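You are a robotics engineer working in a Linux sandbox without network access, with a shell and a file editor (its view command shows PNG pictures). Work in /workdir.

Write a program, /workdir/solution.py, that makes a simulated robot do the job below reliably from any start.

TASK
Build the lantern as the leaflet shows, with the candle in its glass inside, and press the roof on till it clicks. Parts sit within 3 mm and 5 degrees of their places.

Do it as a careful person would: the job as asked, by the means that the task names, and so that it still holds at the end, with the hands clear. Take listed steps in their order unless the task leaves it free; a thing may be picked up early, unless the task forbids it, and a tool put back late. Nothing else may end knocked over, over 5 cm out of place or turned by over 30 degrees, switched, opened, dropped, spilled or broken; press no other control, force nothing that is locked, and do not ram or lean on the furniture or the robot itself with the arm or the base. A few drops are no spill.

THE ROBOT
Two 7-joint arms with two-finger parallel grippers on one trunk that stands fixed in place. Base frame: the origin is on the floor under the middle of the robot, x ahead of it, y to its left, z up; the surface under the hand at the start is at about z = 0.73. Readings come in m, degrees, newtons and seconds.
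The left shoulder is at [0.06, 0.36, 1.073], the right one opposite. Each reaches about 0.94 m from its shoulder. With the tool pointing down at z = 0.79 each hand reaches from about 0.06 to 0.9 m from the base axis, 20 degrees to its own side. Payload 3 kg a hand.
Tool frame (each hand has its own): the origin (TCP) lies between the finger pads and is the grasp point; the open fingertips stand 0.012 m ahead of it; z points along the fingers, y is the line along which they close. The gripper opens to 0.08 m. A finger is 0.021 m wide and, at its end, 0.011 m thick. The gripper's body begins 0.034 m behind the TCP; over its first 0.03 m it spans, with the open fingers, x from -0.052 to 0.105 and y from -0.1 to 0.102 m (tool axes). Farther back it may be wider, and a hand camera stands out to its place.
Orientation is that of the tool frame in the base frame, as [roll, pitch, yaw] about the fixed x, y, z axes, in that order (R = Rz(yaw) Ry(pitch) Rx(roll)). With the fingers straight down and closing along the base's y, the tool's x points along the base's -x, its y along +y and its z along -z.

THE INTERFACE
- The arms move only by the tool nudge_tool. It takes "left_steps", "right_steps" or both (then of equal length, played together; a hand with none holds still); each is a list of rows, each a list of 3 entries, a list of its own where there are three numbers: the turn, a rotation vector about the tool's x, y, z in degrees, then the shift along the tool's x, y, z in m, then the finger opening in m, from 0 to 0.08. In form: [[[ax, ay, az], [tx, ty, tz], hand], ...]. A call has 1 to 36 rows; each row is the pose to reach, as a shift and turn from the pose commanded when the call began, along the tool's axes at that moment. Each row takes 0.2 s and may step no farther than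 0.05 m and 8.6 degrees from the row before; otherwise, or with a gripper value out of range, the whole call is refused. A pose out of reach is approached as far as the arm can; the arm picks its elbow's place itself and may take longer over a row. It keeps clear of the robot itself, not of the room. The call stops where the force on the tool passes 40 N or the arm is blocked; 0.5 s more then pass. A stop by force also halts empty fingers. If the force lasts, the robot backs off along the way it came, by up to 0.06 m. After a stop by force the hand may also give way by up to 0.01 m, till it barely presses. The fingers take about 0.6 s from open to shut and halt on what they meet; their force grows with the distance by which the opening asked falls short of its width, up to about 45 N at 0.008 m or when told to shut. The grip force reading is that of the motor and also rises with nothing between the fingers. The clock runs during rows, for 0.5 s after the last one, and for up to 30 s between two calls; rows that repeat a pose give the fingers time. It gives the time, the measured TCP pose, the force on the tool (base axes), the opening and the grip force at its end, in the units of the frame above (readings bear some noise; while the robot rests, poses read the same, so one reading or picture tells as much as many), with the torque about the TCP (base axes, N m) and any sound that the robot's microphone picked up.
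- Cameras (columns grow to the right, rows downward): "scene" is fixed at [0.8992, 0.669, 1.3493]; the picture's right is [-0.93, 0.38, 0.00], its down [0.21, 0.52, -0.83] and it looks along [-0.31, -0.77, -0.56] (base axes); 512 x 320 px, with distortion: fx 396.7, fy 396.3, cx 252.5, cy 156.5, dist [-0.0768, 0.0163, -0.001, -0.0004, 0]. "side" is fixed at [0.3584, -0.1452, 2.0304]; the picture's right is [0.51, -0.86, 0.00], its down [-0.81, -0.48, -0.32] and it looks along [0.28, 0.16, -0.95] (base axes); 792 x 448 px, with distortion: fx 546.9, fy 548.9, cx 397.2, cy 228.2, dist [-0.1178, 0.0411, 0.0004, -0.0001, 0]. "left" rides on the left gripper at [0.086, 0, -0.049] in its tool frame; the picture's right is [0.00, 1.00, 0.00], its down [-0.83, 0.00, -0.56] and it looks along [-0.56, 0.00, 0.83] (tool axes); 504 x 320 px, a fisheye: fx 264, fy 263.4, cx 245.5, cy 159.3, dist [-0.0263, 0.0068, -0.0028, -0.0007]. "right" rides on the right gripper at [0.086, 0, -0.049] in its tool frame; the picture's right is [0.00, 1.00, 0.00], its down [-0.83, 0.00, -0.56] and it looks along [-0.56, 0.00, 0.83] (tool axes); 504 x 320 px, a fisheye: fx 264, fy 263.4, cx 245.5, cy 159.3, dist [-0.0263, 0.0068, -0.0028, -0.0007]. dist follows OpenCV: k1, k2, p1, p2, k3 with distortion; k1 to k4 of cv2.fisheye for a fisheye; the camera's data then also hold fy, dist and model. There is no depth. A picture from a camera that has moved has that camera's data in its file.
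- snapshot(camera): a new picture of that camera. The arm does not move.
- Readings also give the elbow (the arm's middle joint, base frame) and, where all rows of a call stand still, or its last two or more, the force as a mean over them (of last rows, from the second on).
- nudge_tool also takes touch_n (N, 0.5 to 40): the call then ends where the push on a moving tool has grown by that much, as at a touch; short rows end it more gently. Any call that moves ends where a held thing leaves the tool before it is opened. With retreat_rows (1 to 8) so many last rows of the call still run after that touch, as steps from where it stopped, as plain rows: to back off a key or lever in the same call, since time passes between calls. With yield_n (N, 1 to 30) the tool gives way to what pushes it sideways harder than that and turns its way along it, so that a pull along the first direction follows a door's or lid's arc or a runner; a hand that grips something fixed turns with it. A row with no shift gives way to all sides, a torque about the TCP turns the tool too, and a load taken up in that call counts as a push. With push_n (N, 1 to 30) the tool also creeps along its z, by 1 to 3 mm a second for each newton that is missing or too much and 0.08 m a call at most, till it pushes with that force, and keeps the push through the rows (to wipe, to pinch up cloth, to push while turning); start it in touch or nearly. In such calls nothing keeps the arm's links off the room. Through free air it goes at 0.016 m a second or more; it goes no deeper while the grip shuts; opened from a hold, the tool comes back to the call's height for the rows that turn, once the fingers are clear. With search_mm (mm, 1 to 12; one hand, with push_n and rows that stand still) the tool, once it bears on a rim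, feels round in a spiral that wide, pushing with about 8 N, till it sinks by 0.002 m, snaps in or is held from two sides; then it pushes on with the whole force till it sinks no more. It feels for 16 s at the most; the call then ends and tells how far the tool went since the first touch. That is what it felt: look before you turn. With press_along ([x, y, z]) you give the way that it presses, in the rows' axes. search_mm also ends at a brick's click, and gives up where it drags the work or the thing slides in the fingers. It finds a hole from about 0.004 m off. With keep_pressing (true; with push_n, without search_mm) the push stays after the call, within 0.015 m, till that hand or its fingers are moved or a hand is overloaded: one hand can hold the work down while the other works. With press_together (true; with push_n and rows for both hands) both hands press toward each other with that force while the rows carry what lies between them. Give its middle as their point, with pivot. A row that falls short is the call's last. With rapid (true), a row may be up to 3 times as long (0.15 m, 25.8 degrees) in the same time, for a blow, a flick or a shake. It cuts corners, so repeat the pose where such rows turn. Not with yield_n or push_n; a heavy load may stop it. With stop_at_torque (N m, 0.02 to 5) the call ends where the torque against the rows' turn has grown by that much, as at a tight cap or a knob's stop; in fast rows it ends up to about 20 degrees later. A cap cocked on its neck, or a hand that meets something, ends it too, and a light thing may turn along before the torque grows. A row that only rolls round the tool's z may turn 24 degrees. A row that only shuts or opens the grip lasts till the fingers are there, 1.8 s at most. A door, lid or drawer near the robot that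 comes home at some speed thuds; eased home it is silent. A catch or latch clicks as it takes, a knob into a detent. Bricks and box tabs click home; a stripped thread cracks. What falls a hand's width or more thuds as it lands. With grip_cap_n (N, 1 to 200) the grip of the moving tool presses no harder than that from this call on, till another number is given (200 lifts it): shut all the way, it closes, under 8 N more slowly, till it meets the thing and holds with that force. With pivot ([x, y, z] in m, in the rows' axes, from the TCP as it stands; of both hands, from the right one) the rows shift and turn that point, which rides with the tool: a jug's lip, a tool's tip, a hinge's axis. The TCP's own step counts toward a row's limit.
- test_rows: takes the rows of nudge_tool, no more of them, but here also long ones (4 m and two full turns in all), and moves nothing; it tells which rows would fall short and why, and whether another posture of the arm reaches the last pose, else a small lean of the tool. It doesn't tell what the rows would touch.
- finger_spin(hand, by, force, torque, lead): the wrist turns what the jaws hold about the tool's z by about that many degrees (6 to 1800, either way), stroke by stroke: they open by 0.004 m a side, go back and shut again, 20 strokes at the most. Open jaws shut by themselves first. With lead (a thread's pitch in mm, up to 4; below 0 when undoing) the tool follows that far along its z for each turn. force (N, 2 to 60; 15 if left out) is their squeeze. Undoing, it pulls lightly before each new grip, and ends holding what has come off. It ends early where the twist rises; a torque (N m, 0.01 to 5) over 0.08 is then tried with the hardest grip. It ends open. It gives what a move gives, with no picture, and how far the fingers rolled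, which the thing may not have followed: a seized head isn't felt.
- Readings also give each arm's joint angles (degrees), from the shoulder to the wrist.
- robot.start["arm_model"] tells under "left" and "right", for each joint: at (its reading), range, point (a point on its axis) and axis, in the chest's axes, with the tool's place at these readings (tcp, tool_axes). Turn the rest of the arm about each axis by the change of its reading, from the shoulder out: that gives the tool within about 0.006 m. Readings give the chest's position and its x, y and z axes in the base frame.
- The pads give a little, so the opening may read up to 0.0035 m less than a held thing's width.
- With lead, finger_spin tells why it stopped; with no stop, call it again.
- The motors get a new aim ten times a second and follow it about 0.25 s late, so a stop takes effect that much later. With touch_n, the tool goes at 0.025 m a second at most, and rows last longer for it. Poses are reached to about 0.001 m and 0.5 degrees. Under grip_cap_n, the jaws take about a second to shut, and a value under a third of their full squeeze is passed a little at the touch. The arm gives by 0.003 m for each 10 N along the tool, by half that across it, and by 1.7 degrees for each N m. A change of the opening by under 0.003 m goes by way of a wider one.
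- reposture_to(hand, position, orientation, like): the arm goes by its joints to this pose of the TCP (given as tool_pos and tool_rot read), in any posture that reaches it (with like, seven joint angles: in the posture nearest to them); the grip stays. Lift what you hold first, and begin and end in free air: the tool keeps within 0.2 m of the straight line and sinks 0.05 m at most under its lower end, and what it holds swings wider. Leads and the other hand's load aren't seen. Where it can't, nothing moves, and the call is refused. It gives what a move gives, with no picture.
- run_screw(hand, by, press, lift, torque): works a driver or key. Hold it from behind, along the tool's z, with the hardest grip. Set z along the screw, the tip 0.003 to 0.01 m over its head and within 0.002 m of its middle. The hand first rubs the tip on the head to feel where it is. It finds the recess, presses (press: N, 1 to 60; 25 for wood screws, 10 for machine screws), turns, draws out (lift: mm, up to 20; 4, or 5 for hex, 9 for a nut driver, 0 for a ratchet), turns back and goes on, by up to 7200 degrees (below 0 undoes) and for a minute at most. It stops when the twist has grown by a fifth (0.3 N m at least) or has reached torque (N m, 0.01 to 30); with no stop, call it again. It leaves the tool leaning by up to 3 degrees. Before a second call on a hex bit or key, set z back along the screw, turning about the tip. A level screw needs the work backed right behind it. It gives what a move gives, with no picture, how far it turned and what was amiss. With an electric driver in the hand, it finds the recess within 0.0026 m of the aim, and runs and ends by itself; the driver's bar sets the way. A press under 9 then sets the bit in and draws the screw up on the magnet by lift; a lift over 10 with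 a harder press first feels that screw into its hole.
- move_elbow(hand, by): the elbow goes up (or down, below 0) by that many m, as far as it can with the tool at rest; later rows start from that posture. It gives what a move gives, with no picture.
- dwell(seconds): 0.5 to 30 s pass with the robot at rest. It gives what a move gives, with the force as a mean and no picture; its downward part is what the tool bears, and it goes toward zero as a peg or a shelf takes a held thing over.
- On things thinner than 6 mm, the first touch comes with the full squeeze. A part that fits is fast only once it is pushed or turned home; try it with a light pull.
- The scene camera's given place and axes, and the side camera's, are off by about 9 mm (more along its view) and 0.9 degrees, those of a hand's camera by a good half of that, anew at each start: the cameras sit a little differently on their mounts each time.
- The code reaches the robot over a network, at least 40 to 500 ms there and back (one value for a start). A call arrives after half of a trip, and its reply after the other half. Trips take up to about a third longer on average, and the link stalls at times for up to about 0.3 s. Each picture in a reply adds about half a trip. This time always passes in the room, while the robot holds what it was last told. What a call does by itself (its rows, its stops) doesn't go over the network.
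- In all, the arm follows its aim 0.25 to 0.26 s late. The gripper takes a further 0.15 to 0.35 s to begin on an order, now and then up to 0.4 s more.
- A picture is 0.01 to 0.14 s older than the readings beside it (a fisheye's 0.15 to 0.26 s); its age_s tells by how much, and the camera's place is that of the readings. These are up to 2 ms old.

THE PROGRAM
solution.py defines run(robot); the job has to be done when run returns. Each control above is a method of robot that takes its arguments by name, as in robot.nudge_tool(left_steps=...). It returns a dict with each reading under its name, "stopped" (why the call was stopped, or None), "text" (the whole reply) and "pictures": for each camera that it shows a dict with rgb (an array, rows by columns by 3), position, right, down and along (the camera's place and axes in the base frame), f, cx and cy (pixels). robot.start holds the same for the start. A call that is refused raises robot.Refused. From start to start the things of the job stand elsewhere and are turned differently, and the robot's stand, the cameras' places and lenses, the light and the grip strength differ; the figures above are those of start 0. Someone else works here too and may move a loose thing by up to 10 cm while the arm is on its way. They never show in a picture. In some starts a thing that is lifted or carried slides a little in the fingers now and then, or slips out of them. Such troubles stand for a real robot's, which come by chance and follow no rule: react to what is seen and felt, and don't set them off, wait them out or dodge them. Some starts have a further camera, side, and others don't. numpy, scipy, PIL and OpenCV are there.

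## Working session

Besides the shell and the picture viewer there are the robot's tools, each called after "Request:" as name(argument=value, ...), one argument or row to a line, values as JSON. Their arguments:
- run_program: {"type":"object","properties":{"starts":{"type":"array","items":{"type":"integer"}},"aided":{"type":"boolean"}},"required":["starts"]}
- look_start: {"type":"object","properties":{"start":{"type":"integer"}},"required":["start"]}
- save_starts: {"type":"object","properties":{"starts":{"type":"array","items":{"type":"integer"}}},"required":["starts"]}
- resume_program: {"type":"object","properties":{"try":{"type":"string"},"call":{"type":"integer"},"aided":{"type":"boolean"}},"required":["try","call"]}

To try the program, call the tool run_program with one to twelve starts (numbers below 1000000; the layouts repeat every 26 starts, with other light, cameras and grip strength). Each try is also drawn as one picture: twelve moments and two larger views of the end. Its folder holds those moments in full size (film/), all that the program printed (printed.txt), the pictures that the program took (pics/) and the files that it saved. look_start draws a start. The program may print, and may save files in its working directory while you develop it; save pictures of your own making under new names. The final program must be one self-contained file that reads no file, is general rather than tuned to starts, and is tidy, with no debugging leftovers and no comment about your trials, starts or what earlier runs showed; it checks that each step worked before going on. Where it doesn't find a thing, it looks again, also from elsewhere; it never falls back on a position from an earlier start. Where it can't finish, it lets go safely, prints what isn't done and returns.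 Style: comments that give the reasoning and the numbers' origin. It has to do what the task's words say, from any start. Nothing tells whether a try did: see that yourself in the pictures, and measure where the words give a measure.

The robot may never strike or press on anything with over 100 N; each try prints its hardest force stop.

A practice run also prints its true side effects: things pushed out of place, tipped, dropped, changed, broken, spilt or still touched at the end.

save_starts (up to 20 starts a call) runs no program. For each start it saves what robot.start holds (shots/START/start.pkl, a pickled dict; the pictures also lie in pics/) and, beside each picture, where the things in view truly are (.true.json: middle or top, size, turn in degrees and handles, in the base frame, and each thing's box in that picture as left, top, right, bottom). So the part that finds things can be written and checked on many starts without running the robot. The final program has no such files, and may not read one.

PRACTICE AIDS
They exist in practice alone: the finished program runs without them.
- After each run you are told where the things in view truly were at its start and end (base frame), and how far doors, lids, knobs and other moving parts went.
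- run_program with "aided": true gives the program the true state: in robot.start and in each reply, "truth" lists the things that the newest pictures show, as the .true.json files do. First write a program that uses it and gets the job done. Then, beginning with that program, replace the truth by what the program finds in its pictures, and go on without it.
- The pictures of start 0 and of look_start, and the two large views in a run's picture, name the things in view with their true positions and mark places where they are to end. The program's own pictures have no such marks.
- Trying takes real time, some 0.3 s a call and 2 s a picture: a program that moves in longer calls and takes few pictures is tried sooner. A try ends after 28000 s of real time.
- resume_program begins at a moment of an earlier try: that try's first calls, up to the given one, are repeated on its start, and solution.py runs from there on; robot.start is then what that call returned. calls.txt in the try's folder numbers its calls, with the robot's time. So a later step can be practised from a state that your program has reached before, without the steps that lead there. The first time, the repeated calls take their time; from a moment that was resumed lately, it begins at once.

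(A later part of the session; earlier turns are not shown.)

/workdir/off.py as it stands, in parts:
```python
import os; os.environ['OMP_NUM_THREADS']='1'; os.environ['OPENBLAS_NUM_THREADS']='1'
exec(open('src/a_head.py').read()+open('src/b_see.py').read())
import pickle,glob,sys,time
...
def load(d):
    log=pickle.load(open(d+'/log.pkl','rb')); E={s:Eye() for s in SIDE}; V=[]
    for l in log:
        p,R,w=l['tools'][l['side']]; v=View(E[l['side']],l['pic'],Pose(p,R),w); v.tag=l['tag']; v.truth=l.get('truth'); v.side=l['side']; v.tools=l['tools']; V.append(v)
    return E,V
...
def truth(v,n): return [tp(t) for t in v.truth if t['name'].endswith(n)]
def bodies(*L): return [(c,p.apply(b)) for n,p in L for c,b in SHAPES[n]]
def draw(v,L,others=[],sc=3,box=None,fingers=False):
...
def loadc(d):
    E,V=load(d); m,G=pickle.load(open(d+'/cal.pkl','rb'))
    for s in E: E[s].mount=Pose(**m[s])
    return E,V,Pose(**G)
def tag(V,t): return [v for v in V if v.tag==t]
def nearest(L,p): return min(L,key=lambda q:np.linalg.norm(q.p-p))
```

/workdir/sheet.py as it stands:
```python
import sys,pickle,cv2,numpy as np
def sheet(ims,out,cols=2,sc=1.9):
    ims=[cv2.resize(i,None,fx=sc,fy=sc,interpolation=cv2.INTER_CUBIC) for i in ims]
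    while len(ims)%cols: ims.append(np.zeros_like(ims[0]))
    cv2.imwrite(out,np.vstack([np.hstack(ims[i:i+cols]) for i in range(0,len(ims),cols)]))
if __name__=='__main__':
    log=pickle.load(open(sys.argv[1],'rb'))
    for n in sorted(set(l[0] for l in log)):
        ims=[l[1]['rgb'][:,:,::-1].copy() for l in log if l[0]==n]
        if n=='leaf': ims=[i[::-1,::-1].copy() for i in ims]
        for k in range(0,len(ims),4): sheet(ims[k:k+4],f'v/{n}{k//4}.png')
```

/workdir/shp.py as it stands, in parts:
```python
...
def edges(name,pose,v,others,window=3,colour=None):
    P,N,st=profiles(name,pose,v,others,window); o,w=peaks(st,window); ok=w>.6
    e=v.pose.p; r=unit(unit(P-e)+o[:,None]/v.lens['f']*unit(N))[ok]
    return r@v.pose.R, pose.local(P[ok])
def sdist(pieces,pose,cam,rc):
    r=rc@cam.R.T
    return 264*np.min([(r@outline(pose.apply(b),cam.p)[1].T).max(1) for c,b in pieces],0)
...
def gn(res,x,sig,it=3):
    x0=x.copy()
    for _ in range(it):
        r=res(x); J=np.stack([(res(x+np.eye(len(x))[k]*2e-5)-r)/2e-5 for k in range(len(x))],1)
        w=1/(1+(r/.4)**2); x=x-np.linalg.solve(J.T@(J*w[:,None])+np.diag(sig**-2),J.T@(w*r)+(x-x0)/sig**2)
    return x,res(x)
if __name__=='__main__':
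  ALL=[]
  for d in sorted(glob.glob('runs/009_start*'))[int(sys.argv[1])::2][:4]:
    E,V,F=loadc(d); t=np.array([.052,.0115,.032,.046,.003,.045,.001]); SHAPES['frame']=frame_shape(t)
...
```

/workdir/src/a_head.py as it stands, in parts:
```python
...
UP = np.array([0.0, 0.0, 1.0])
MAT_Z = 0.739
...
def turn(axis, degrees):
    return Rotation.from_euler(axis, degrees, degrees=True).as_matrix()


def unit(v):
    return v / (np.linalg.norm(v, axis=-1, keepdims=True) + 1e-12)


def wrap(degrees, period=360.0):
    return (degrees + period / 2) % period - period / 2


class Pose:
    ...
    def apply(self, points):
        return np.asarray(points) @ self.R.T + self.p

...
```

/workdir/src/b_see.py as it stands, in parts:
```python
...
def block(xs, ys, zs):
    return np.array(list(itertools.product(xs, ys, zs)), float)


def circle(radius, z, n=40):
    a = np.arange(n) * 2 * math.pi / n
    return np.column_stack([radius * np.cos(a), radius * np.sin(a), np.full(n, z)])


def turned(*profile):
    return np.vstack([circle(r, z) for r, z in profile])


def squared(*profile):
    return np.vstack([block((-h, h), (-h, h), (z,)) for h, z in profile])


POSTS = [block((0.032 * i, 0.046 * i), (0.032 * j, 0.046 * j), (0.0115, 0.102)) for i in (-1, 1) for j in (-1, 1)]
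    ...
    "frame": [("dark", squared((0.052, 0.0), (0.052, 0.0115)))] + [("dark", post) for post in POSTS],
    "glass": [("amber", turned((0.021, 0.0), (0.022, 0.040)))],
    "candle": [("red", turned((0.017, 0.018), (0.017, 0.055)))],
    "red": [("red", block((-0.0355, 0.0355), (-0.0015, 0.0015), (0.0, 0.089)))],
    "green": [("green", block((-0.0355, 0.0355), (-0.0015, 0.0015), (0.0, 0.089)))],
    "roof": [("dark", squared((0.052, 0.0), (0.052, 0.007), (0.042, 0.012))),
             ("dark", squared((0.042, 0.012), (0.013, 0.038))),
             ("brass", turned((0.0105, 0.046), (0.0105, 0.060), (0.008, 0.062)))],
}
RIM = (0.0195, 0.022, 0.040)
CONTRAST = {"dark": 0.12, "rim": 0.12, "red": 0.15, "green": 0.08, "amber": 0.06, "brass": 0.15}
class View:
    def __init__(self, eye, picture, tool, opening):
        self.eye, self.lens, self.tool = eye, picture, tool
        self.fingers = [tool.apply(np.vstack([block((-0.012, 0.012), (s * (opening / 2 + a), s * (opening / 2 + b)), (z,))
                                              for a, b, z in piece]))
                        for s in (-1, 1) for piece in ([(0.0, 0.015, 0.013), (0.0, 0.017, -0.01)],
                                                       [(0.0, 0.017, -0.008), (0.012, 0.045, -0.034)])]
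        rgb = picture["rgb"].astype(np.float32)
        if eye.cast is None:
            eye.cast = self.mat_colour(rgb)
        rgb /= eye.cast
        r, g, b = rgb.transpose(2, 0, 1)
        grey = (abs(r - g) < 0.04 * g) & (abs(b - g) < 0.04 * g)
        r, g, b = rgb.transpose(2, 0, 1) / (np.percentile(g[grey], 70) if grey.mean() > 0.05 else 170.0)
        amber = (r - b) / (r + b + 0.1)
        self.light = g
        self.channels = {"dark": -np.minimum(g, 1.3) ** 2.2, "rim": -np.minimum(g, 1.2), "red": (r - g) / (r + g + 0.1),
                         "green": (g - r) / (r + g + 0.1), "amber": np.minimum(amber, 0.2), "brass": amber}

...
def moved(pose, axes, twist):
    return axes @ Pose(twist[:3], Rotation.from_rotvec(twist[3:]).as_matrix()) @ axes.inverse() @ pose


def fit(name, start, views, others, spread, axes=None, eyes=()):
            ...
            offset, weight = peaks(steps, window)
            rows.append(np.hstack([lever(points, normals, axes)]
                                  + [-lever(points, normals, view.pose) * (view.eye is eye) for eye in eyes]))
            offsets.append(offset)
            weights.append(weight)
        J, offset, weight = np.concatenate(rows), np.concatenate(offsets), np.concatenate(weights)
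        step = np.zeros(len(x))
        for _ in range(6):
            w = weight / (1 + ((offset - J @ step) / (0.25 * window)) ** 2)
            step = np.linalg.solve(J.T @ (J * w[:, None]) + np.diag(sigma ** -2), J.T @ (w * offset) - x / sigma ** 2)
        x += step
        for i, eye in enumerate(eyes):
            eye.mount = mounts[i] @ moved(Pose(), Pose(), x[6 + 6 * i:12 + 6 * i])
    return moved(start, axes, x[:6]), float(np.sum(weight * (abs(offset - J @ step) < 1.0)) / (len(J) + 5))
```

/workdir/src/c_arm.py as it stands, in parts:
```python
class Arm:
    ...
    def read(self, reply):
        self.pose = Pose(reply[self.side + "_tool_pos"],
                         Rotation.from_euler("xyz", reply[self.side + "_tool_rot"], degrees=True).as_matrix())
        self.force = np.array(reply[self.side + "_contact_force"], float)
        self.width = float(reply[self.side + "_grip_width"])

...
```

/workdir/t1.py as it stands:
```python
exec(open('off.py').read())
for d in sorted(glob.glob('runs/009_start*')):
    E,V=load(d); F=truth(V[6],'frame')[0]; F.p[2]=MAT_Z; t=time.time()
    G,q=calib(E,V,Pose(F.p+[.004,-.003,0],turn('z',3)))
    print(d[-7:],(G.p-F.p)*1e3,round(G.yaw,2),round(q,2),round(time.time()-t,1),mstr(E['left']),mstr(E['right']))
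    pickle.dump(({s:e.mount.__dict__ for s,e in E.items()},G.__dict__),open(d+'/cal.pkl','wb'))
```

View /workdir/v/a.png

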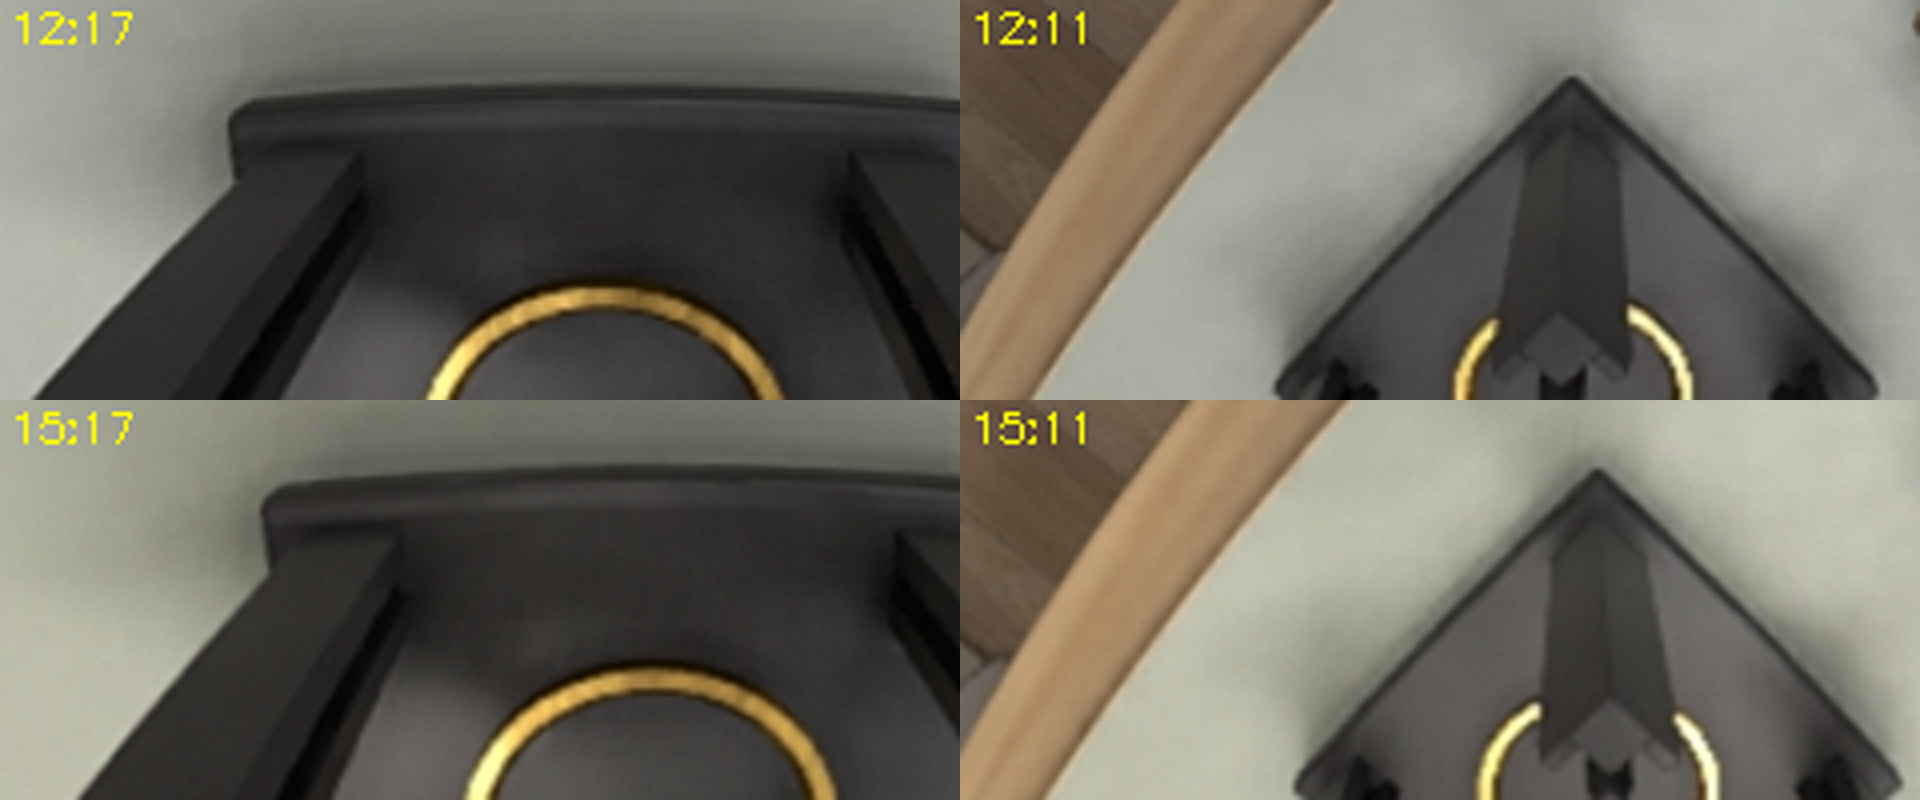

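```bash
cd /workdir; python - <<'E'
s=open('src/b_see.py').read()
a=s.index('POSTS = '); b=s.index('    "glass"')
s=s[:a]+'''POSTS = [np.vstack([block((0.0321 * i, 0.046 * i), (0.0321 * j, 0.046 * j), (0.011, 0.098)),
                    block((0.0321 * i, 0.0452 * i), (0.0321 * j, 0.0452 * j), (0.102,))]) for i in (-1, 1) for j in (-1, 1)]
PLATE = np.vstack([block((-a, a), (-b, b), (0.0036, 0.011)) for a, b in ((0.052, 0.0507), (0.0507, 0.052))])
SHAPES = {
    "frame": [("dark", piece) for piece in [PLATE] + POSTS],
'''+s[b:]
open('src/b_see.py','w').write(s)
E
python t1.py | cut -c1-150
cat > shp2.py <<'E'
exec(open('shp.py').read().split("if __name__")[0])
n=sys.argv[1]
MK=dict(roof=(lambda t:[('dark',squared((t[0],t[1]),(t[0],t[2]),(.042,.012))),('dark',squared((.042,.012),(t[7],t[8]))),('brass',turned((t[3],t[4]),(t[3],t[5]),(t[6],.062)))],[.052,0,.007,.0105,.046,.06,.008,.013,.038]),
 candle=(lambda t:[('red',turned((t[0],t[1]),(t[0],t[2])))],[.017,.02,.053]),
 glass=(lambda t:[('amber',turned((t[0],t[1]),(t[2],t[3])))],[.021,0,.022,.04]))
mk,t=MK[n]; t=np.array(t); OUT=[]
for d in sorted(glob.glob('runs/009_start*')):
    E,V,F=loadc(d); SHAPES[n]=mk(t)
    h=tag(V,n+' hover')[-1]; g=tag(V,n+' gripped')[-1]; P=truth(g,n)[0]; P0=truth(h,n)[0]
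    if np.linalg.norm(P.p-P0.p)>.0012: continue
    P.p[2]=MAT_Z
    U=[h,g]+[v for v in V if v.tag in('survey','calib') and truth(v,n) and np.linalg.norm(truth(v,n)[0].p-P.p)<.0015]
    oth=lambda v: bodies(('frame',F),*[(k,p) for k in('glass','candle','roof') if k!=n for p in truth(v,k)],*[('red',p) for p in truth(v,'pane')])
    if n=='roof': oth=lambda v: bodies(('frame',F),*[('red',p) for p in truth(v,'pane')])
    M=[edges(n,P,v,oth(v),4)[0] for v in U]
    def res(x):
        S=mk(x); G=moved(P,P,np.r_[x[-3:-1],0,0,0,x[-1]]); out=[]
        for v,r in zip(U,M):
            if not len(r): continue
            if n=='roof':
                a,b=sdist(S[:2],G,v.pose,r),sdist(S[2:],G,v.pose,r); out.append(np.where(abs(a)<abs(b),a,b))
            elif n=='glass':
                D=np.array([sdist(s,G,v.pose,r) for s in(S,[(0,circle(x[2],x[3]))],[(0,circle(x[-4],x[3]))])]); out.append(D[abs(D).argmin(0),np.arange(len(r))])
            else: out.append(sdist(S,G,v.pose,r))
        return np.concatenate(out)
    x0=np.r_[t,.0195,0,0,0]; x,r=gn(res,x0,np.full(len(x0),.01),6); OUT.append(x*1e3)
    print(n,d[-7:],x*1e3,np.median(abs(r)).round(2),len(U))
print(n,'median',np.median(OUT,0))
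E
(python shp2.py roof | tail -4; python shp2.py candle | tail -4) & python shp2.py glass | tail -4; wait
```

```text
_start0 [-0.   -0.04  0.02] -0.08 0.93 2.5 [-3.89 -0.37  1.5 ] [ 0.29 -0.15  0.03] [ 0.31 -0.74 -2.21] [-0.23 -0.13 -0.11]
start10 [-0.11 -0.04  0.01] -0.12 0.97 2.0 [-3.9  -4.34  2.21] [ 0.04 -0.02  0.26] [ 3.03 -0.11 -2.34] [ 0.23  0.1  -0.57]
start12 [0.06 0.08 0.02] -0.06 0.95 2.0 [ 1.14 -3.53 -7.17] [-0.54 -0.08 -0.35] [4.3  0.19 2.55] [-0.25 -0.53 -0.32]
start13 [-0.07  0.05  0.02] -0.08 0.97 2.0 [ 6.48 -3.59  9.78] [ 0.08 -0.08  0.04] [-4.34  4.01 -1.46] [-0.66 -0.02  0.23]
start14 [ 0.03 -0.13 -0.  ] -0.04 0.97 2.1 [ 0.72 -2.82 -5.72] [-0.17  0.44 -0.24] [-1.06 -3.1   8.96] [-0.06  0.15 -0.44]
start15 [ 0.09  0.04 -0.02] -0.06 0.97 2.0 [-1.21  3.63 -5.67] [-0.21 -0.15 -0.07] [-4.18  2.29  4.98] [-0.1   0.01  0.54]
start17 [ 0.   -0.03 -0.01] -0.04 0.93 2.7 [ -1.     2.46 -12.43] [ 0.34 -0.49 -0.36] [ 0.67 -1.87  1.47] [-0.67  0.15  0.22]
start21 [0.08 0.06 0.01] -0.05 0.97 2.1 [ 3.49 -4.28 16.22] [ 0.25 -0.16 -0.07] [ 3.16 -3.8   4.  ] [0.22 0.46 0.03]
_start3 [-0.01 -0.01  0.02] -0.06 0.96 2.0 [ 0.22 -2.23 -1.32] [-0.41  0.16 -0.47] [ 2.58 -0.1   5.8 ] [ 0.16 -0.06  0.16]
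_start4 [-0.09  0.03 -0.01] -0.09 0.97 3.0 [-5.15 -4.92  2.73] [0.73 0.28 0.  ] [-1.71  1.55 -5.29] [ 0.07 -0.    0.16]
_start5 [-0.11 -0.04  0.01] -0.06 0.91 3.2 [-2.95  2.04  1.96] [-0.26  0.22  0.32] [ -3.68  -1.61 -11.17] [-0.48  0.36  0.44]
_start7 [ 0.01 -0.07  0.01] 0.01 0.91 2.5 [-1.54  1.67  4.92] [0.13 0.51 0.32] [ 1.83 -2.23 -5.43] [0.   0.01 0.49]
glass _start4 [21.34  2.34 21.74 40.64 19.24  0.37 -0.26 -1.37] 0.43 14
glass _start5 [21.31  0.98 21.85 40.18 19.43  0.06  0.06  0.36] 0.43 14
glass _start7 [21.88  2.37 21.76 40.34 19.27  0.17 -0.04 -0.09] 0.43 14
glass median [21.32  1.57 21.82 40.31 19.26  0.09  0.04 -0.2 ]
roof _start4 [51.8   7.85  9.55  9.93 46.02 58.61  8.83  9.99 40.53 19.5   1.22  0.24  0.61] 0.22 2
roof _start5 [51.85  2.55  9.52  9.92 43.39 59.37  6.34 12.33 36.81 19.5  -0.1   0.42 -4.81] 0.23 14
roof _start7 [51.83  1.92  9.24 10.24 45.47 58.37  5.77 11.13 38.34 19.5  -0.05 -0.06 11.89] 0.31 14
roof median [51.8   2.04  9.51 10.03 45.3  58.21  6.31  9.91 38.38 19.5   0.04  0.02 -2.71]
candle _start4 [16.66 21.25 52.19 19.5   0.22 -0.49  0.86] 0.27 14
candle _start5 [16.42 21.19 52.08 19.5  -0.59  0.15  0.6 ] 0.26 14
candle _start7 [16.45 21.11 51.89 19.5   0.26  0.22  0.59] 0.34 14
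candle median [16.62 21.19 52.15 19.5   0.04  0.14  0.13]
```

```bash
cd /workdir; python - <<'E'
s=open('src/b_see.py').read()
s=s.replace("turned((0.021, 0.0), (0.022, 0.040))","turned((0.0213, 0.0015), (0.0218, 0.0403))")
s=s.replace("turned((0.017, 0.018), (0.017, 0.055))","turned((0.0166, 0.0212), (0.0166, 0.0522))")
s=s.replace("squared((0.052, 0.0), (0.052, 0.007), (0.042, 0.012))","squared((0.0518, 0.002), (0.0518, 0.0095), (0.042, 0.012))")
s=s.replace("(0.013, 0.038)","(0.012, 0.038)")
s=s.replace("turned((0.0105, 0.046), (0.0105, 0.060), (0.008, 0.062))","turned((0.01, 0.0453), (0.01, 0.0582), (0.0063, 0.062))")
s=s.replace("RIM = (0.0195, 0.022, 0.040)","RIM = (0.0193, 0.0218, 0.0403)")
s=s.replace("block((-0.012, 0.012), (s *","block((-0.0105, 0.0105), (s *").replace("[(0.0, 0.015, 0.013), (0.0, 0.017, -0.01)]","[(0.0, 0.015, 0.011), (0.0, 0.017, -0.01)]")
open('src/b_see.py','w').write(s)
E
cat > t3.py <<'E'
exec(open('off.py').read())
from collections import defaultdict
D=defaultdict(list); rng=np.random.default_rng(1)
def oth(v,F,n,P,frame=True):
    L=[('frame',F)] if frame else []
    for k in('glass','candle','roof'):
        if k!=n: L+=[(k,p) for p in truth(v,k)]
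    L+=[('red' if (p.p[1]>F.p[1]+.21 or (abs(p.p[1]-F.p[1])<.01)) else 'green',p) for p in truth(v,'pane') if np.linalg.norm(p.p-P.p)>.01]
    return bodies(*L)
def hand_axes_of(v):
    y=v.tool.R[:,1]; x=unit(np.cross(y,UP)); return Pose(v.tool.p,np.column_stack([x,np.cross(UP,x),UP]))
for d in sorted(glob.glob('runs/009_start*'))[int(sys.argv[1])::2]:
    E,V,F0=loadc(d); k=-1
    for i,v in enumerate(V):
        if ' ' not in v.tag: continue
        n,ph=v.tag.split(); tn=n
        if n=='pane':
            k+=ph=='hover'; n='red' if k<2 else 'green'
        Ft=truth(v,'frame'); F=F0 if not Ft else Ft[0]
        if Ft: F.p[2]=MAT_Z
        L=truth(v,tn)
        if not L: continue
        if ph=='hover': own=v.side
        P=nearest(L,v.tools[own][0]-[0,0,.07+.04*(ph in('hover','after'))]); 
        if ph in('hover','after') and v.side==own:
            if np.linalg.norm((P.p-v.tool.p)[:2])>.02: continue
            if ph=='hover': P.p[2]=MAT_Z
            S=Pose(P.p+np.r_[rng.normal(size=2)*.002,0],turn('z',rng.normal()*1)@P.R)
            sp=(3,3,.1,.01,.01,3) if tn!='pane' else (3,3,.1,2,.01,.5)
            if ph=='after': sp=(2,2,3,2,2,2)
            G,q=fit(n,S,[v],oth(v,F,n,P),sp)
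        elif ph in('lifted','above') :
            ax=hand_axes_of(v); S=moved(P,ax,np.r_[rng.normal()*.0003,0,.003,0,rng.normal()*.01,0])
            G,q=fit(n,S,[v],oth(v,F,n,P),(.7,.4,4,.4,2,3 if n=='roof' else .3),ax)
        else: G=None
        if G:
            h=dict(glass=.02,candle=.0305,roof=.031,pane=.0445)[tn]
            e=(G.apply([0,0,h])-P.apply([0,0,h]))*1e3@hand_axes_of(v).R
            D[tn+' '+ph].append([*e,wrap(G.yaw-P.yaw),G.tilt,q,int(d.split('start')[1]),i])
        if ph in('above','after') and v.side==own and Ft:
            S=Pose(F.p+np.r_[rng.normal(size=2)*.002,0],turn('z',rng.normal()*1)@F.R)
            G,q=fit('frame',S,[v],oth(v,F,'',Pose(),False),(3,3,.1,.01,.01,2))
            D['F '+tn+' '+ph].append([*(G.p-F.p)*1e3@hand_axes_of(v).R,wrap(G.yaw-F.yaw),G.tilt,q,int(d.split('start')[1]),i])
pickle.dump(dict(D),open(f'v/t3_{sys.argv[1]}.pkl','wb'))
E
cat > t3s.py <<'E'
import pickle,numpy as np
np.set_printoptions(suppress=True,linewidth=200,precision=2)
A,B=[pickle.load(open(f'v/t3_{i}.pkl','rb')) for i in(0,1)]
for k in sorted(A):
    v=np.array(A[k]+B.get(k,[])); w=v[np.abs(v[:,:3]).max(1).argmax()]
    print(k.ljust(16),len(v),'mean',v[:,:6].mean(0),'sd',v[:,:5].std(0),'qmin',v[:,5].min().round(2),'worst',w)
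E
python t3.py 0 & python t3.py 1; wait; python t3s.py
```

```text
F candle above   12 mean [ 0.06  0.02 -0.03 -0.07  0.    0.94] sd [0.15 0.13 0.03 0.05 0.  ] qmin 0.9 worst [ 0.34  0.1  -0.01 -0.01  0.    0.95 17.   25.  ]
F candle after   12 mean [ 0.07  0.06  0.01 -0.06  0.    0.95] sd [0.13 0.11 0.03 0.05 0.  ] qmin 0.92 worst [ 0.29  0.08  0.02 -0.12  0.    0.96  4.   30.  ]
F glass above    12 mean [ 0.03  0.09  0.   -0.05  0.    0.94] sd [0.14 0.2  0.03 0.05 0.  ] qmin 0.91 worst [-0.01 -0.48  0.05 -0.03  0.    0.95 14.   15.  ]
F glass after    12 mean [ 0.05  0.04  0.   -0.04  0.    0.95] sd [0.18 0.2  0.03 0.05 0.  ] qmin 0.93 worst [-0.14 -0.43 -0.01  0.03  0.    0.96 14.   20.  ]
F pane above     48 mean [ 0.04 -0.01 -0.   -0.04  0.    0.96] sd [0.18 0.25 0.02 0.15 0.  ] qmin 0.88 worst [ 0.22 -0.62 -0.01  0.01  0.    0.96  7.   62.  ]
F pane after     48 mean [ 0.07  0.03  0.01 -0.02  0.    0.96] sd [0.22 0.26 0.03 0.17 0.  ] qmin 0.9 worst [ 0.69 -0.21  0.05  0.51  0.    0.93  3.   57.  ]
F roof above     12 mean [ 0.14 -0.09 -0.    0.03  0.    0.92] sd [0.19 0.32 0.   0.33 0.  ] qmin 0.88 worst [ 0.36 -0.62  0.   -0.87  0.    0.88  7.   71.  ]
F roof after     12 mean [ 0.2   0.04 -0.    0.07  0.    0.82] sd [0.44 0.32 0.   0.26 0.  ] qmin 0.0 worst [ 1.48  0.78  0.   -0.53  0.    0.    7.   75.  ]
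candle above     12 mean [-0.63  0.    0.33  0.    1.14  0.71] sd [0.63 0.25 0.6  0.01 0.7 ] qmin 0.59 worst [-1.54 -0.25  0.64  0.    1.97  0.67  3.   25.  ]
candle after     12 mean [-1.35  0.    1.3   0.02  0.79  0.44] sd [0.78 0.28 0.93 0.94 0.37] qmin 0.36 worst [-2.46 -0.19  2.57  0.24  0.13  0.47 14.   30.  ]
candle hover     13 mean [-0.6   0.03 -0.01 -0.11  0.    0.87] sd [0.24 0.18 0.02 0.76 0.  ] qmin 0.68 worst [-1.3   0.02 -0.04  1.37  0.    0.88 10.   26.  ]
candle lifted    13 mean [-0.79 -0.04  0.2   0.    1.03  0.8 ] sd [0.45 0.3  0.72 0.   0.6 ] qmin 0.76 worst [-1.23  0.25  2.22  0.    0.63  0.87 10.   24.  ]
glass above      12 mean [-0.15  0.05 -0.59  0.    1.35  0.54] sd [0.66 0.35 0.65 0.01 0.7 ] qmin 0.45 worst [-1.39  0.17  0.07 -0.01  2.21  0.54 13.   15.  ]
glass after      12 mean [-1.2  -0.6   0.59 -0.2   2.05  0.54] sd [1.14 0.54 1.75 1.22 1.08] qmin 0.42 worst [-3.11 -0.6   3.63  2.62  1.7   0.52 12.   20.  ]
glass hover      12 mean [-0.22  0.04 -0.    0.11  0.    0.69] sd [0.14 0.14 0.02 1.25 0.  ] qmin 0.6 worst [-0.45 -0.1  -0.01 -0.68  0.    0.6  10.   12.  ]
glass lifted     12 mean [-0.22 -0.23 -0.06  0.    0.83  0.56] sd [1.09 0.25 0.93 0.01 0.53] qmin 0.49 worst [-2.48 -0.7   1.52  0.    1.03  0.52 21.   14.  ]
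pane above       48 mean [ 0.51  0.05 -0.52 -0.03  1.05  0.69] sd [0.94 0.4  2.04 0.19 0.77] qmin 0.56 worst [ 1.97  0.23 -5.27 -0.1   2.38  0.7   3.   62.  ]
pane after       48 mean [0.68 0.19 0.69 0.25 0.92 0.63] sd [1.78 0.7  1.04 0.85 0.54] qmin 0.38 worst [ 5.82  0.55  1.43 -0.42  1.01  0.49 15.   39.  ]
pane hover       48 mean [ 0.89 -0.4  -0.03  0.11  1.84  0.66] sd [2.05 0.4  0.01 0.42 0.5 ] qmin 0.44 worst [ 5.05 -0.12 -0.04  0.34  2.22  0.73 21.   59.  ]
pane lifted      48 mean [0.98 0.02 0.07 0.01 1.43 0.67] sd [0.83 0.34 2.13 0.25 1.07] qmin 0.46 worst [ 1.66  0.31 -5.58 -0.08  2.32  0.56  3.   61.  ]
roof above       12 mean [0.9  0.02 0.02 0.04 0.26 0.76] sd [0.43 0.19 0.29 0.29 0.21] qmin 0.63 worst [ 1.55 -0.2   0.43  0.05  0.06  0.77 13.   71.  ]
roof after       12 mean [ 0.24 -0.07  0.07  0.01  0.18  0.87] sd [0.26 0.28 0.15 0.29 0.1 ] qmin 0.84 worst [ 0.66 -0.28 -0.02  0.37  0.24  0.88  3.   79.  ]
roof hover       13 mean [ 0.77  0.05 -0.04 -0.12  0.    0.72] sd [0.5  0.19 0.03 0.28 0.  ] qmin 0.59 worst [ 1.28  0.1  -0.04 -0.07  0.    0.66  0.   68.  ]
roof lifted      13 mean [ 1.15 -0.03 -0.1  -0.18  0.42  0.77] sd [0.55 0.26 0.3  0.23 0.48] qmin 0.68 worst [ 1.97 -0.25 -0.47 -0.43  0.25  0.82  3.   74.  ]
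```

```bash
cd /workdir; cat > shp3.py <<'E'
exec(open('shp.py').read().split("if __name__")[0])
n=sys.argv[1]
MK=dict(roof=(lambda t:[('dark',squared((t[0],t[1]),(t[0],t[2]),(.042,.012))),('dark',squared((t[7],0),(t[7],.008))),('dark',squared((.042,.012),(.012,.038))),('brass',turned((t[3],t[4]),(t[3],t[5]),(t[6],.062)))],[.0518,.007,.0095,.01,.0453,.058,.0063,.0485]),
 candle=(lambda t:[('red',turned((t[0],t[1]),(t[0],t[2]),(t[3],t[2]+.001)))],[.0168,.021,.051,.016]),
 glass=(lambda t:[('amber',turned((t[0],t[1]),(t[2],t[3])))],[.0213,.0015,.0218,.0403,.0193]))
mk,t=MK[n]; t=np.array(t); SHAPES[n]=mk(t); U=[]
for d in sorted(glob.glob('runs/009_start*')):
    E,V,F=loadc(d)
    for v in V:
        if v.tag in [n+' '+k for k in('hover','gripped','lifted','above')]+(['calib'] if n=='roof' else ['candle after']*(n=='candle')) and truth(v,n):
            P=truth(v,n)[0]
            if v.tag=='candle after' and np.linalg.norm((v.tool.p-P.p)[:2])>.02: continue
            if abs(P.p[2]-MAT_Z)<.002: P.p[2]=MAT_Z
            elif n=='roof' and v.tag=='calib': continue
            o=bodies(('frame',F),*[(k,p) for k in('glass','roof') if k!=n for p in truth(v,k)],*[('red',p) for p in truth(v,'pane')])
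            r=edges(n,P,v,o,4)[0]
            if len(r): U.append((v.pose,P,r))
def res(x):
    S=mk(x); out=[]
    for c,G,r in U:
        if n=='roof':
            a,b=sdist(S[:3],G,c,r),sdist(S[3:],G,c,r); out.append(np.where(abs(a)<abs(b),a,b))
        elif n=='glass':
            D=np.array([sdist(s,G,c,r) for s in(S,[(0,circle(x[2],x[3]))],[(0,circle(x[4],x[3]))])]); out.append(D[abs(D).argmin(0),np.arange(len(r))])
        else: out.append(sdist(S,G,c,r))
    return np.concatenate(out)
x,r=gn(res,t,np.full(len(t),.01),10); print(n,x*1e3,np.median(abs(r)).round(2),len(U))
E
(python shp3.py roof; python shp3.py candle ) & python shp3.py glass; wait
```

```text
glass [21.56  1.26 21.85 40.37 19.34] 0.67 48
roof [51.86  6.74  9.32 10.08 45.23 57.82  6.07 49.85] 0.39 141
candle [16.83 20.92 51.37 15.79] 0.52 63
```

```bash
cd /workdir; python - <<'E'
s=open('src/b_see.py').read()
s=s.replace("turned((0.0213, 0.0015), (0.0218, 0.0403))","turned((0.0215, 0.0013), (0.0219, 0.0403))")
s=s.replace("turned((0.0166, 0.0212), (0.0166, 0.0522))","turned((0.0168, 0.0209), (0.0168, 0.0514), (0.0158, 0.0524))")
s=s.replace("""[("dark", squared((0.0518, 0.002), (0.0518, 0.0095), (0.042, 0.012))),""","""[("dark", squared((0.0499, 0.0), (0.0519, 0.0067), (0.0519, 0.0093), (0.042, 0.012))),""")
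s=s.replace("(0.01, 0.0582), (0.0063, 0.062)","(0.01, 0.058), (0.006, 0.062)")
s=s.replace("RIM = (0.0193, 0.0218, 0.0403)","RIM = (0.0193, 0.0219, 0.0403)")
s=s.replace("w = weight / (1 +","w = 0.3 * weight / (1 +")
open('src/b_see.py','w').write(s)
s=open('t3.py').read()
s=s.replace("        if ph in('above','after') and v.side==own and Ft:","""        if tn=='pane' and ph=='observed':
            u=V[i-1]; ax=hand_axes_of(u); S=moved(P,ax,np.r_[rng.normal()*.001,0,.003,0,rng.normal()*.02,0])
            fing=[('dark',f) for f in u.fingers]
            for nm,vs in(('obs',[v]),('both',[u,v])):
                G,q=fit(n,S,vs,oth(v,F,n,P)+fing,(2,.3,4,.3,3,.3),ax)
                e=(G.p-P.p)*1e3@ax.R; D['pane foot '+nm].append([*e,wrap(G.yaw-P.yaw),G.tilt,q,int(d.split('start')[1]),i])
        if tn=='pane' and ph=='hover' and k==0:
            for j in range(4):
                nn='red' if j>1 else 'green'; PP=Pose(F0.p+[.035,.137+.05*j,0]); S=Pose(PP.p+[.003,-.002,0])
                G,q=fit(nn,S,[u for u in V if u.tag in('survey','calib')],oth(V[3],F0,nn,PP),(3,3,.1,2,.01,.5))
                D[f'rack {j}'].append([*(G.apply([0,0,.0445])-PP.p-[0,0,.0445])*1e3,G.yaw,np.degrees(G.R[1,2]),q,int(d.split('start')[1]),i])
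        if ph in('above','after') and v.side==own and Ft:""")
open('t3.py','w').write(s)
E
python t3.py 0 & python t3.py 1; wait; python t3s.py | grep -v "^F"
```

```text
candle above     12 mean [-0.18 -0.03  0.39  0.    0.67  0.71] sd [0.34 0.22 0.56 0.   0.37] qmin 0.6 worst [-0.76 -0.23  1.48 -0.    1.34  0.6   7.   25.  ]
candle after     12 mean [-0.15  0.04  0.22  0.36  1.    0.44] sd [0.96 0.32 1.12 1.19 0.67] qmin 0.39 worst [ 1.42 -0.17 -1.84 -0.42  2.12  0.39  7.   30.  ]
candle hover     13 mean [-0.1  -0.01 -0.   -0.24  0.    0.86] sd [0.25 0.18 0.01 0.7  0.  ] qmin 0.68 worst [-0.84 -0.04 -0.01  1.17  0.    0.86 10.   26.  ]
candle lifted    13 mean [-0.23 -0.05  0.16  0.    0.46  0.81] sd [0.36 0.24 0.69 0.   0.35] qmin 0.72 worst [-0.91  0.17  2.35 -0.    0.47  0.85 10.   24.  ]
glass above      12 mean [ 0.03 -0.03 -0.33 -0.    1.09  0.51] sd [0.54 0.22 0.54 0.   0.65] qmin 0.43 worst [-0.03  0.18 -1.03  0.    1.65  0.53  3.   15.  ]
glass after      12 mean [-0.74 -0.38 -0.13 -0.14  0.75  0.49] sd [1.15 0.58 1.34 0.93 0.54] qmin 0.39 worst [ 1.39 -1.14 -3.11 -0.6   2.24  0.5  17.   20.  ]
glass hover      12 mean [-0.14  0.04 -0.01 -0.06  0.    0.67] sd [0.16 0.14 0.01 1.04 0.  ] qmin 0.55 worst [-0.39  0.18 -0.01  1.16  0.    0.71  3.   12.  ]
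glass lifted     12 mean [-0.39 -0.1   0.   -0.    0.8   0.51] sd [0.64 0.22 0.73 0.   0.55] qmin 0.39 worst [-1.46 -0.47  0.84 -0.    0.97  0.39 21.   14.  ]
pane above       48 mean [ 0.11  0.03  0.81 -0.02  0.53  0.66] sd [0.41 0.36 1.06 0.11 0.37] qmin 0.52 worst [ 0.72 -0.24  3.54  0.13  1.13  0.64 10.   39.  ]
pane after       48 mean [0.13 0.06 0.45 0.31 0.69 0.59] sd [2.02 0.82 0.67 0.87 0.46] qmin 0.2 worst [-5.72 -0.39  0.28  2.58  0.45  0.41 12.   48.  ]
pane foot both   48 mean [ 0.34  0.03  1.36 -0.02  0.84  0.63] sd [1.76 0.41 1.06 0.19 0.73] qmin 0.48 worst [ 4.9  -0.32  0.18  0.41  2.96  0.65  7.   63.  ]
pane foot obs    48 mean [-0.17  0.    1.82  0.    0.82  0.6 ] sd [1.94 0.03 0.85 0.03 0.75] qmin 0.45 worst [ 4.13 -0.01  3.58  0.01  2.3   0.45  7.   63.  ]
pane hover       48 mean [-0.43 -0.41 -0.03  0.04  1.8   0.63] sd [1.71 0.56 0.01 0.47 0.66] qmin 0.34 worst [-4.72  1.13 -0.   -0.73  0.18  0.34 17.   41.  ]
pane lifted      48 mean [ 0.58  0.    1.04 -0.01  0.84  0.63] sd [0.58 0.28 0.99 0.15 0.66] qmin 0.41 worst [ 0.79  0.04  3.28 -0.02  0.94  0.81  4.   34.  ]
rack 0           12 mean [-0.24  0.8  -0.01  0.1   0.02  0.42] sd [1.22 0.26 0.   0.17 0.3 ] qmin 0.39 worst [ 1.87  0.96 -0.01  0.15 -0.26  0.4   5.   32.  ]
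rack 1           12 mean [ 1.87  1.75 -0.02  0.35 -0.02  0.46] sd [0.51 1.2  0.01 0.24 1.54] qmin 0.39 worst [ 2.97  4.   -0.04 -0.   -2.71  0.43 21.   32.  ]
rack 2           12 mean [-1.21 -0.1  -0.03  0.02  1.53  0.49] sd [0.33 0.25 0.01 0.08 0.39] qmin 0.37 worst [-1.84  0.01 -0.01  0.    1.03  0.6   7.   32.  ]
rack 3           12 mean [ 1.18 -0.32 -0.02  0.02  0.9   0.6 ] sd [0.48 0.75 0.02 0.05 0.78] qmin 0.5 worst [ 2.22 -0.27 -0.03 -0.12  1.15  0.62 10.   36.  ]
roof above       12 mean [0.06 0.07 0.09 0.02 0.21 0.81] sd [0.18 0.16 0.26 0.29 0.16] qmin 0.65 worst [ 0.39 -0.14  0.5   0.06  0.03  0.86 13.   71.  ]
roof after       12 mean [ 0.29 -0.06  0.09  0.04  0.2   0.92] sd [0.18 0.28 0.17 0.29 0.06] qmin 0.89 worst [ 0.53 -0.27  0.07  0.39  0.19  0.94  3.   79.  ]
roof hover       13 mean [-0.06  0.11 -0.01 -0.13  0.    0.87] sd [0.28 0.17 0.02 0.27 0.  ] qmin 0.69 worst [-0.78  0.48 -0.02  0.01  0.    0.93  4.   69.  ]
roof lifted      13 mean [ 0.19  0.02 -0.   -0.2   0.2   0.84] sd [0.29 0.2  0.29 0.22 0.13] qmin 0.72 worst [ 0.67 -0.06 -0.35 -0.42  0.31  0.9   3.   74.  ]
```

```bash
cd /workdir; cat > t2.py <<'E'
exec(open('off.py').read())
ims=[]
for s in (7,21):
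  E,V,F=loadc(f'runs/009_start{s}')
  L=[('red' if j>1 else 'green',Pose(F.p+[.035,.137+.05*j,0])) for j in range(4)]
  for i in(2,3,6): ims.append(cv2.resize(draw(V[i],L,box=160,sc=4),(500,500),interpolation=cv2.INTER_AREA))
  v=tag(V,'pane observed')[3]; P=nearest(truth(v,'pane'),v.tools['left'][0]); ims.append(draw(v,[('green',P)],box=100,sc=5))
  v=V[3]; ims+= [cv2.resize(cv2.cvtColor(np.clip(128+v.channels[c][40:200,250:410]*250,0,255).astype(np.uint8),cv2.COLOR_GRAY2BGR),(500,500),interpolation=cv2.INTER_CUBIC) for c in('red','green')]
  v=tag(V,'pane above')[0]; P=nearest(truth(v,'pane'),v.tool.p); im=draw(v,[('red',P)],sc=5); ims.append(im[400:900,1000:1500])
  v=tag(V,'pane above')[3]; P=nearest(truth(v,'pane'),v.tool.p); im=draw(v,[('green',P)],sc=5); ims.append(im[1000:1500,1000:1500])
sheet(ims,'v/a.png',4,.9)
E
python t2.py
```

```text
(no output)
```

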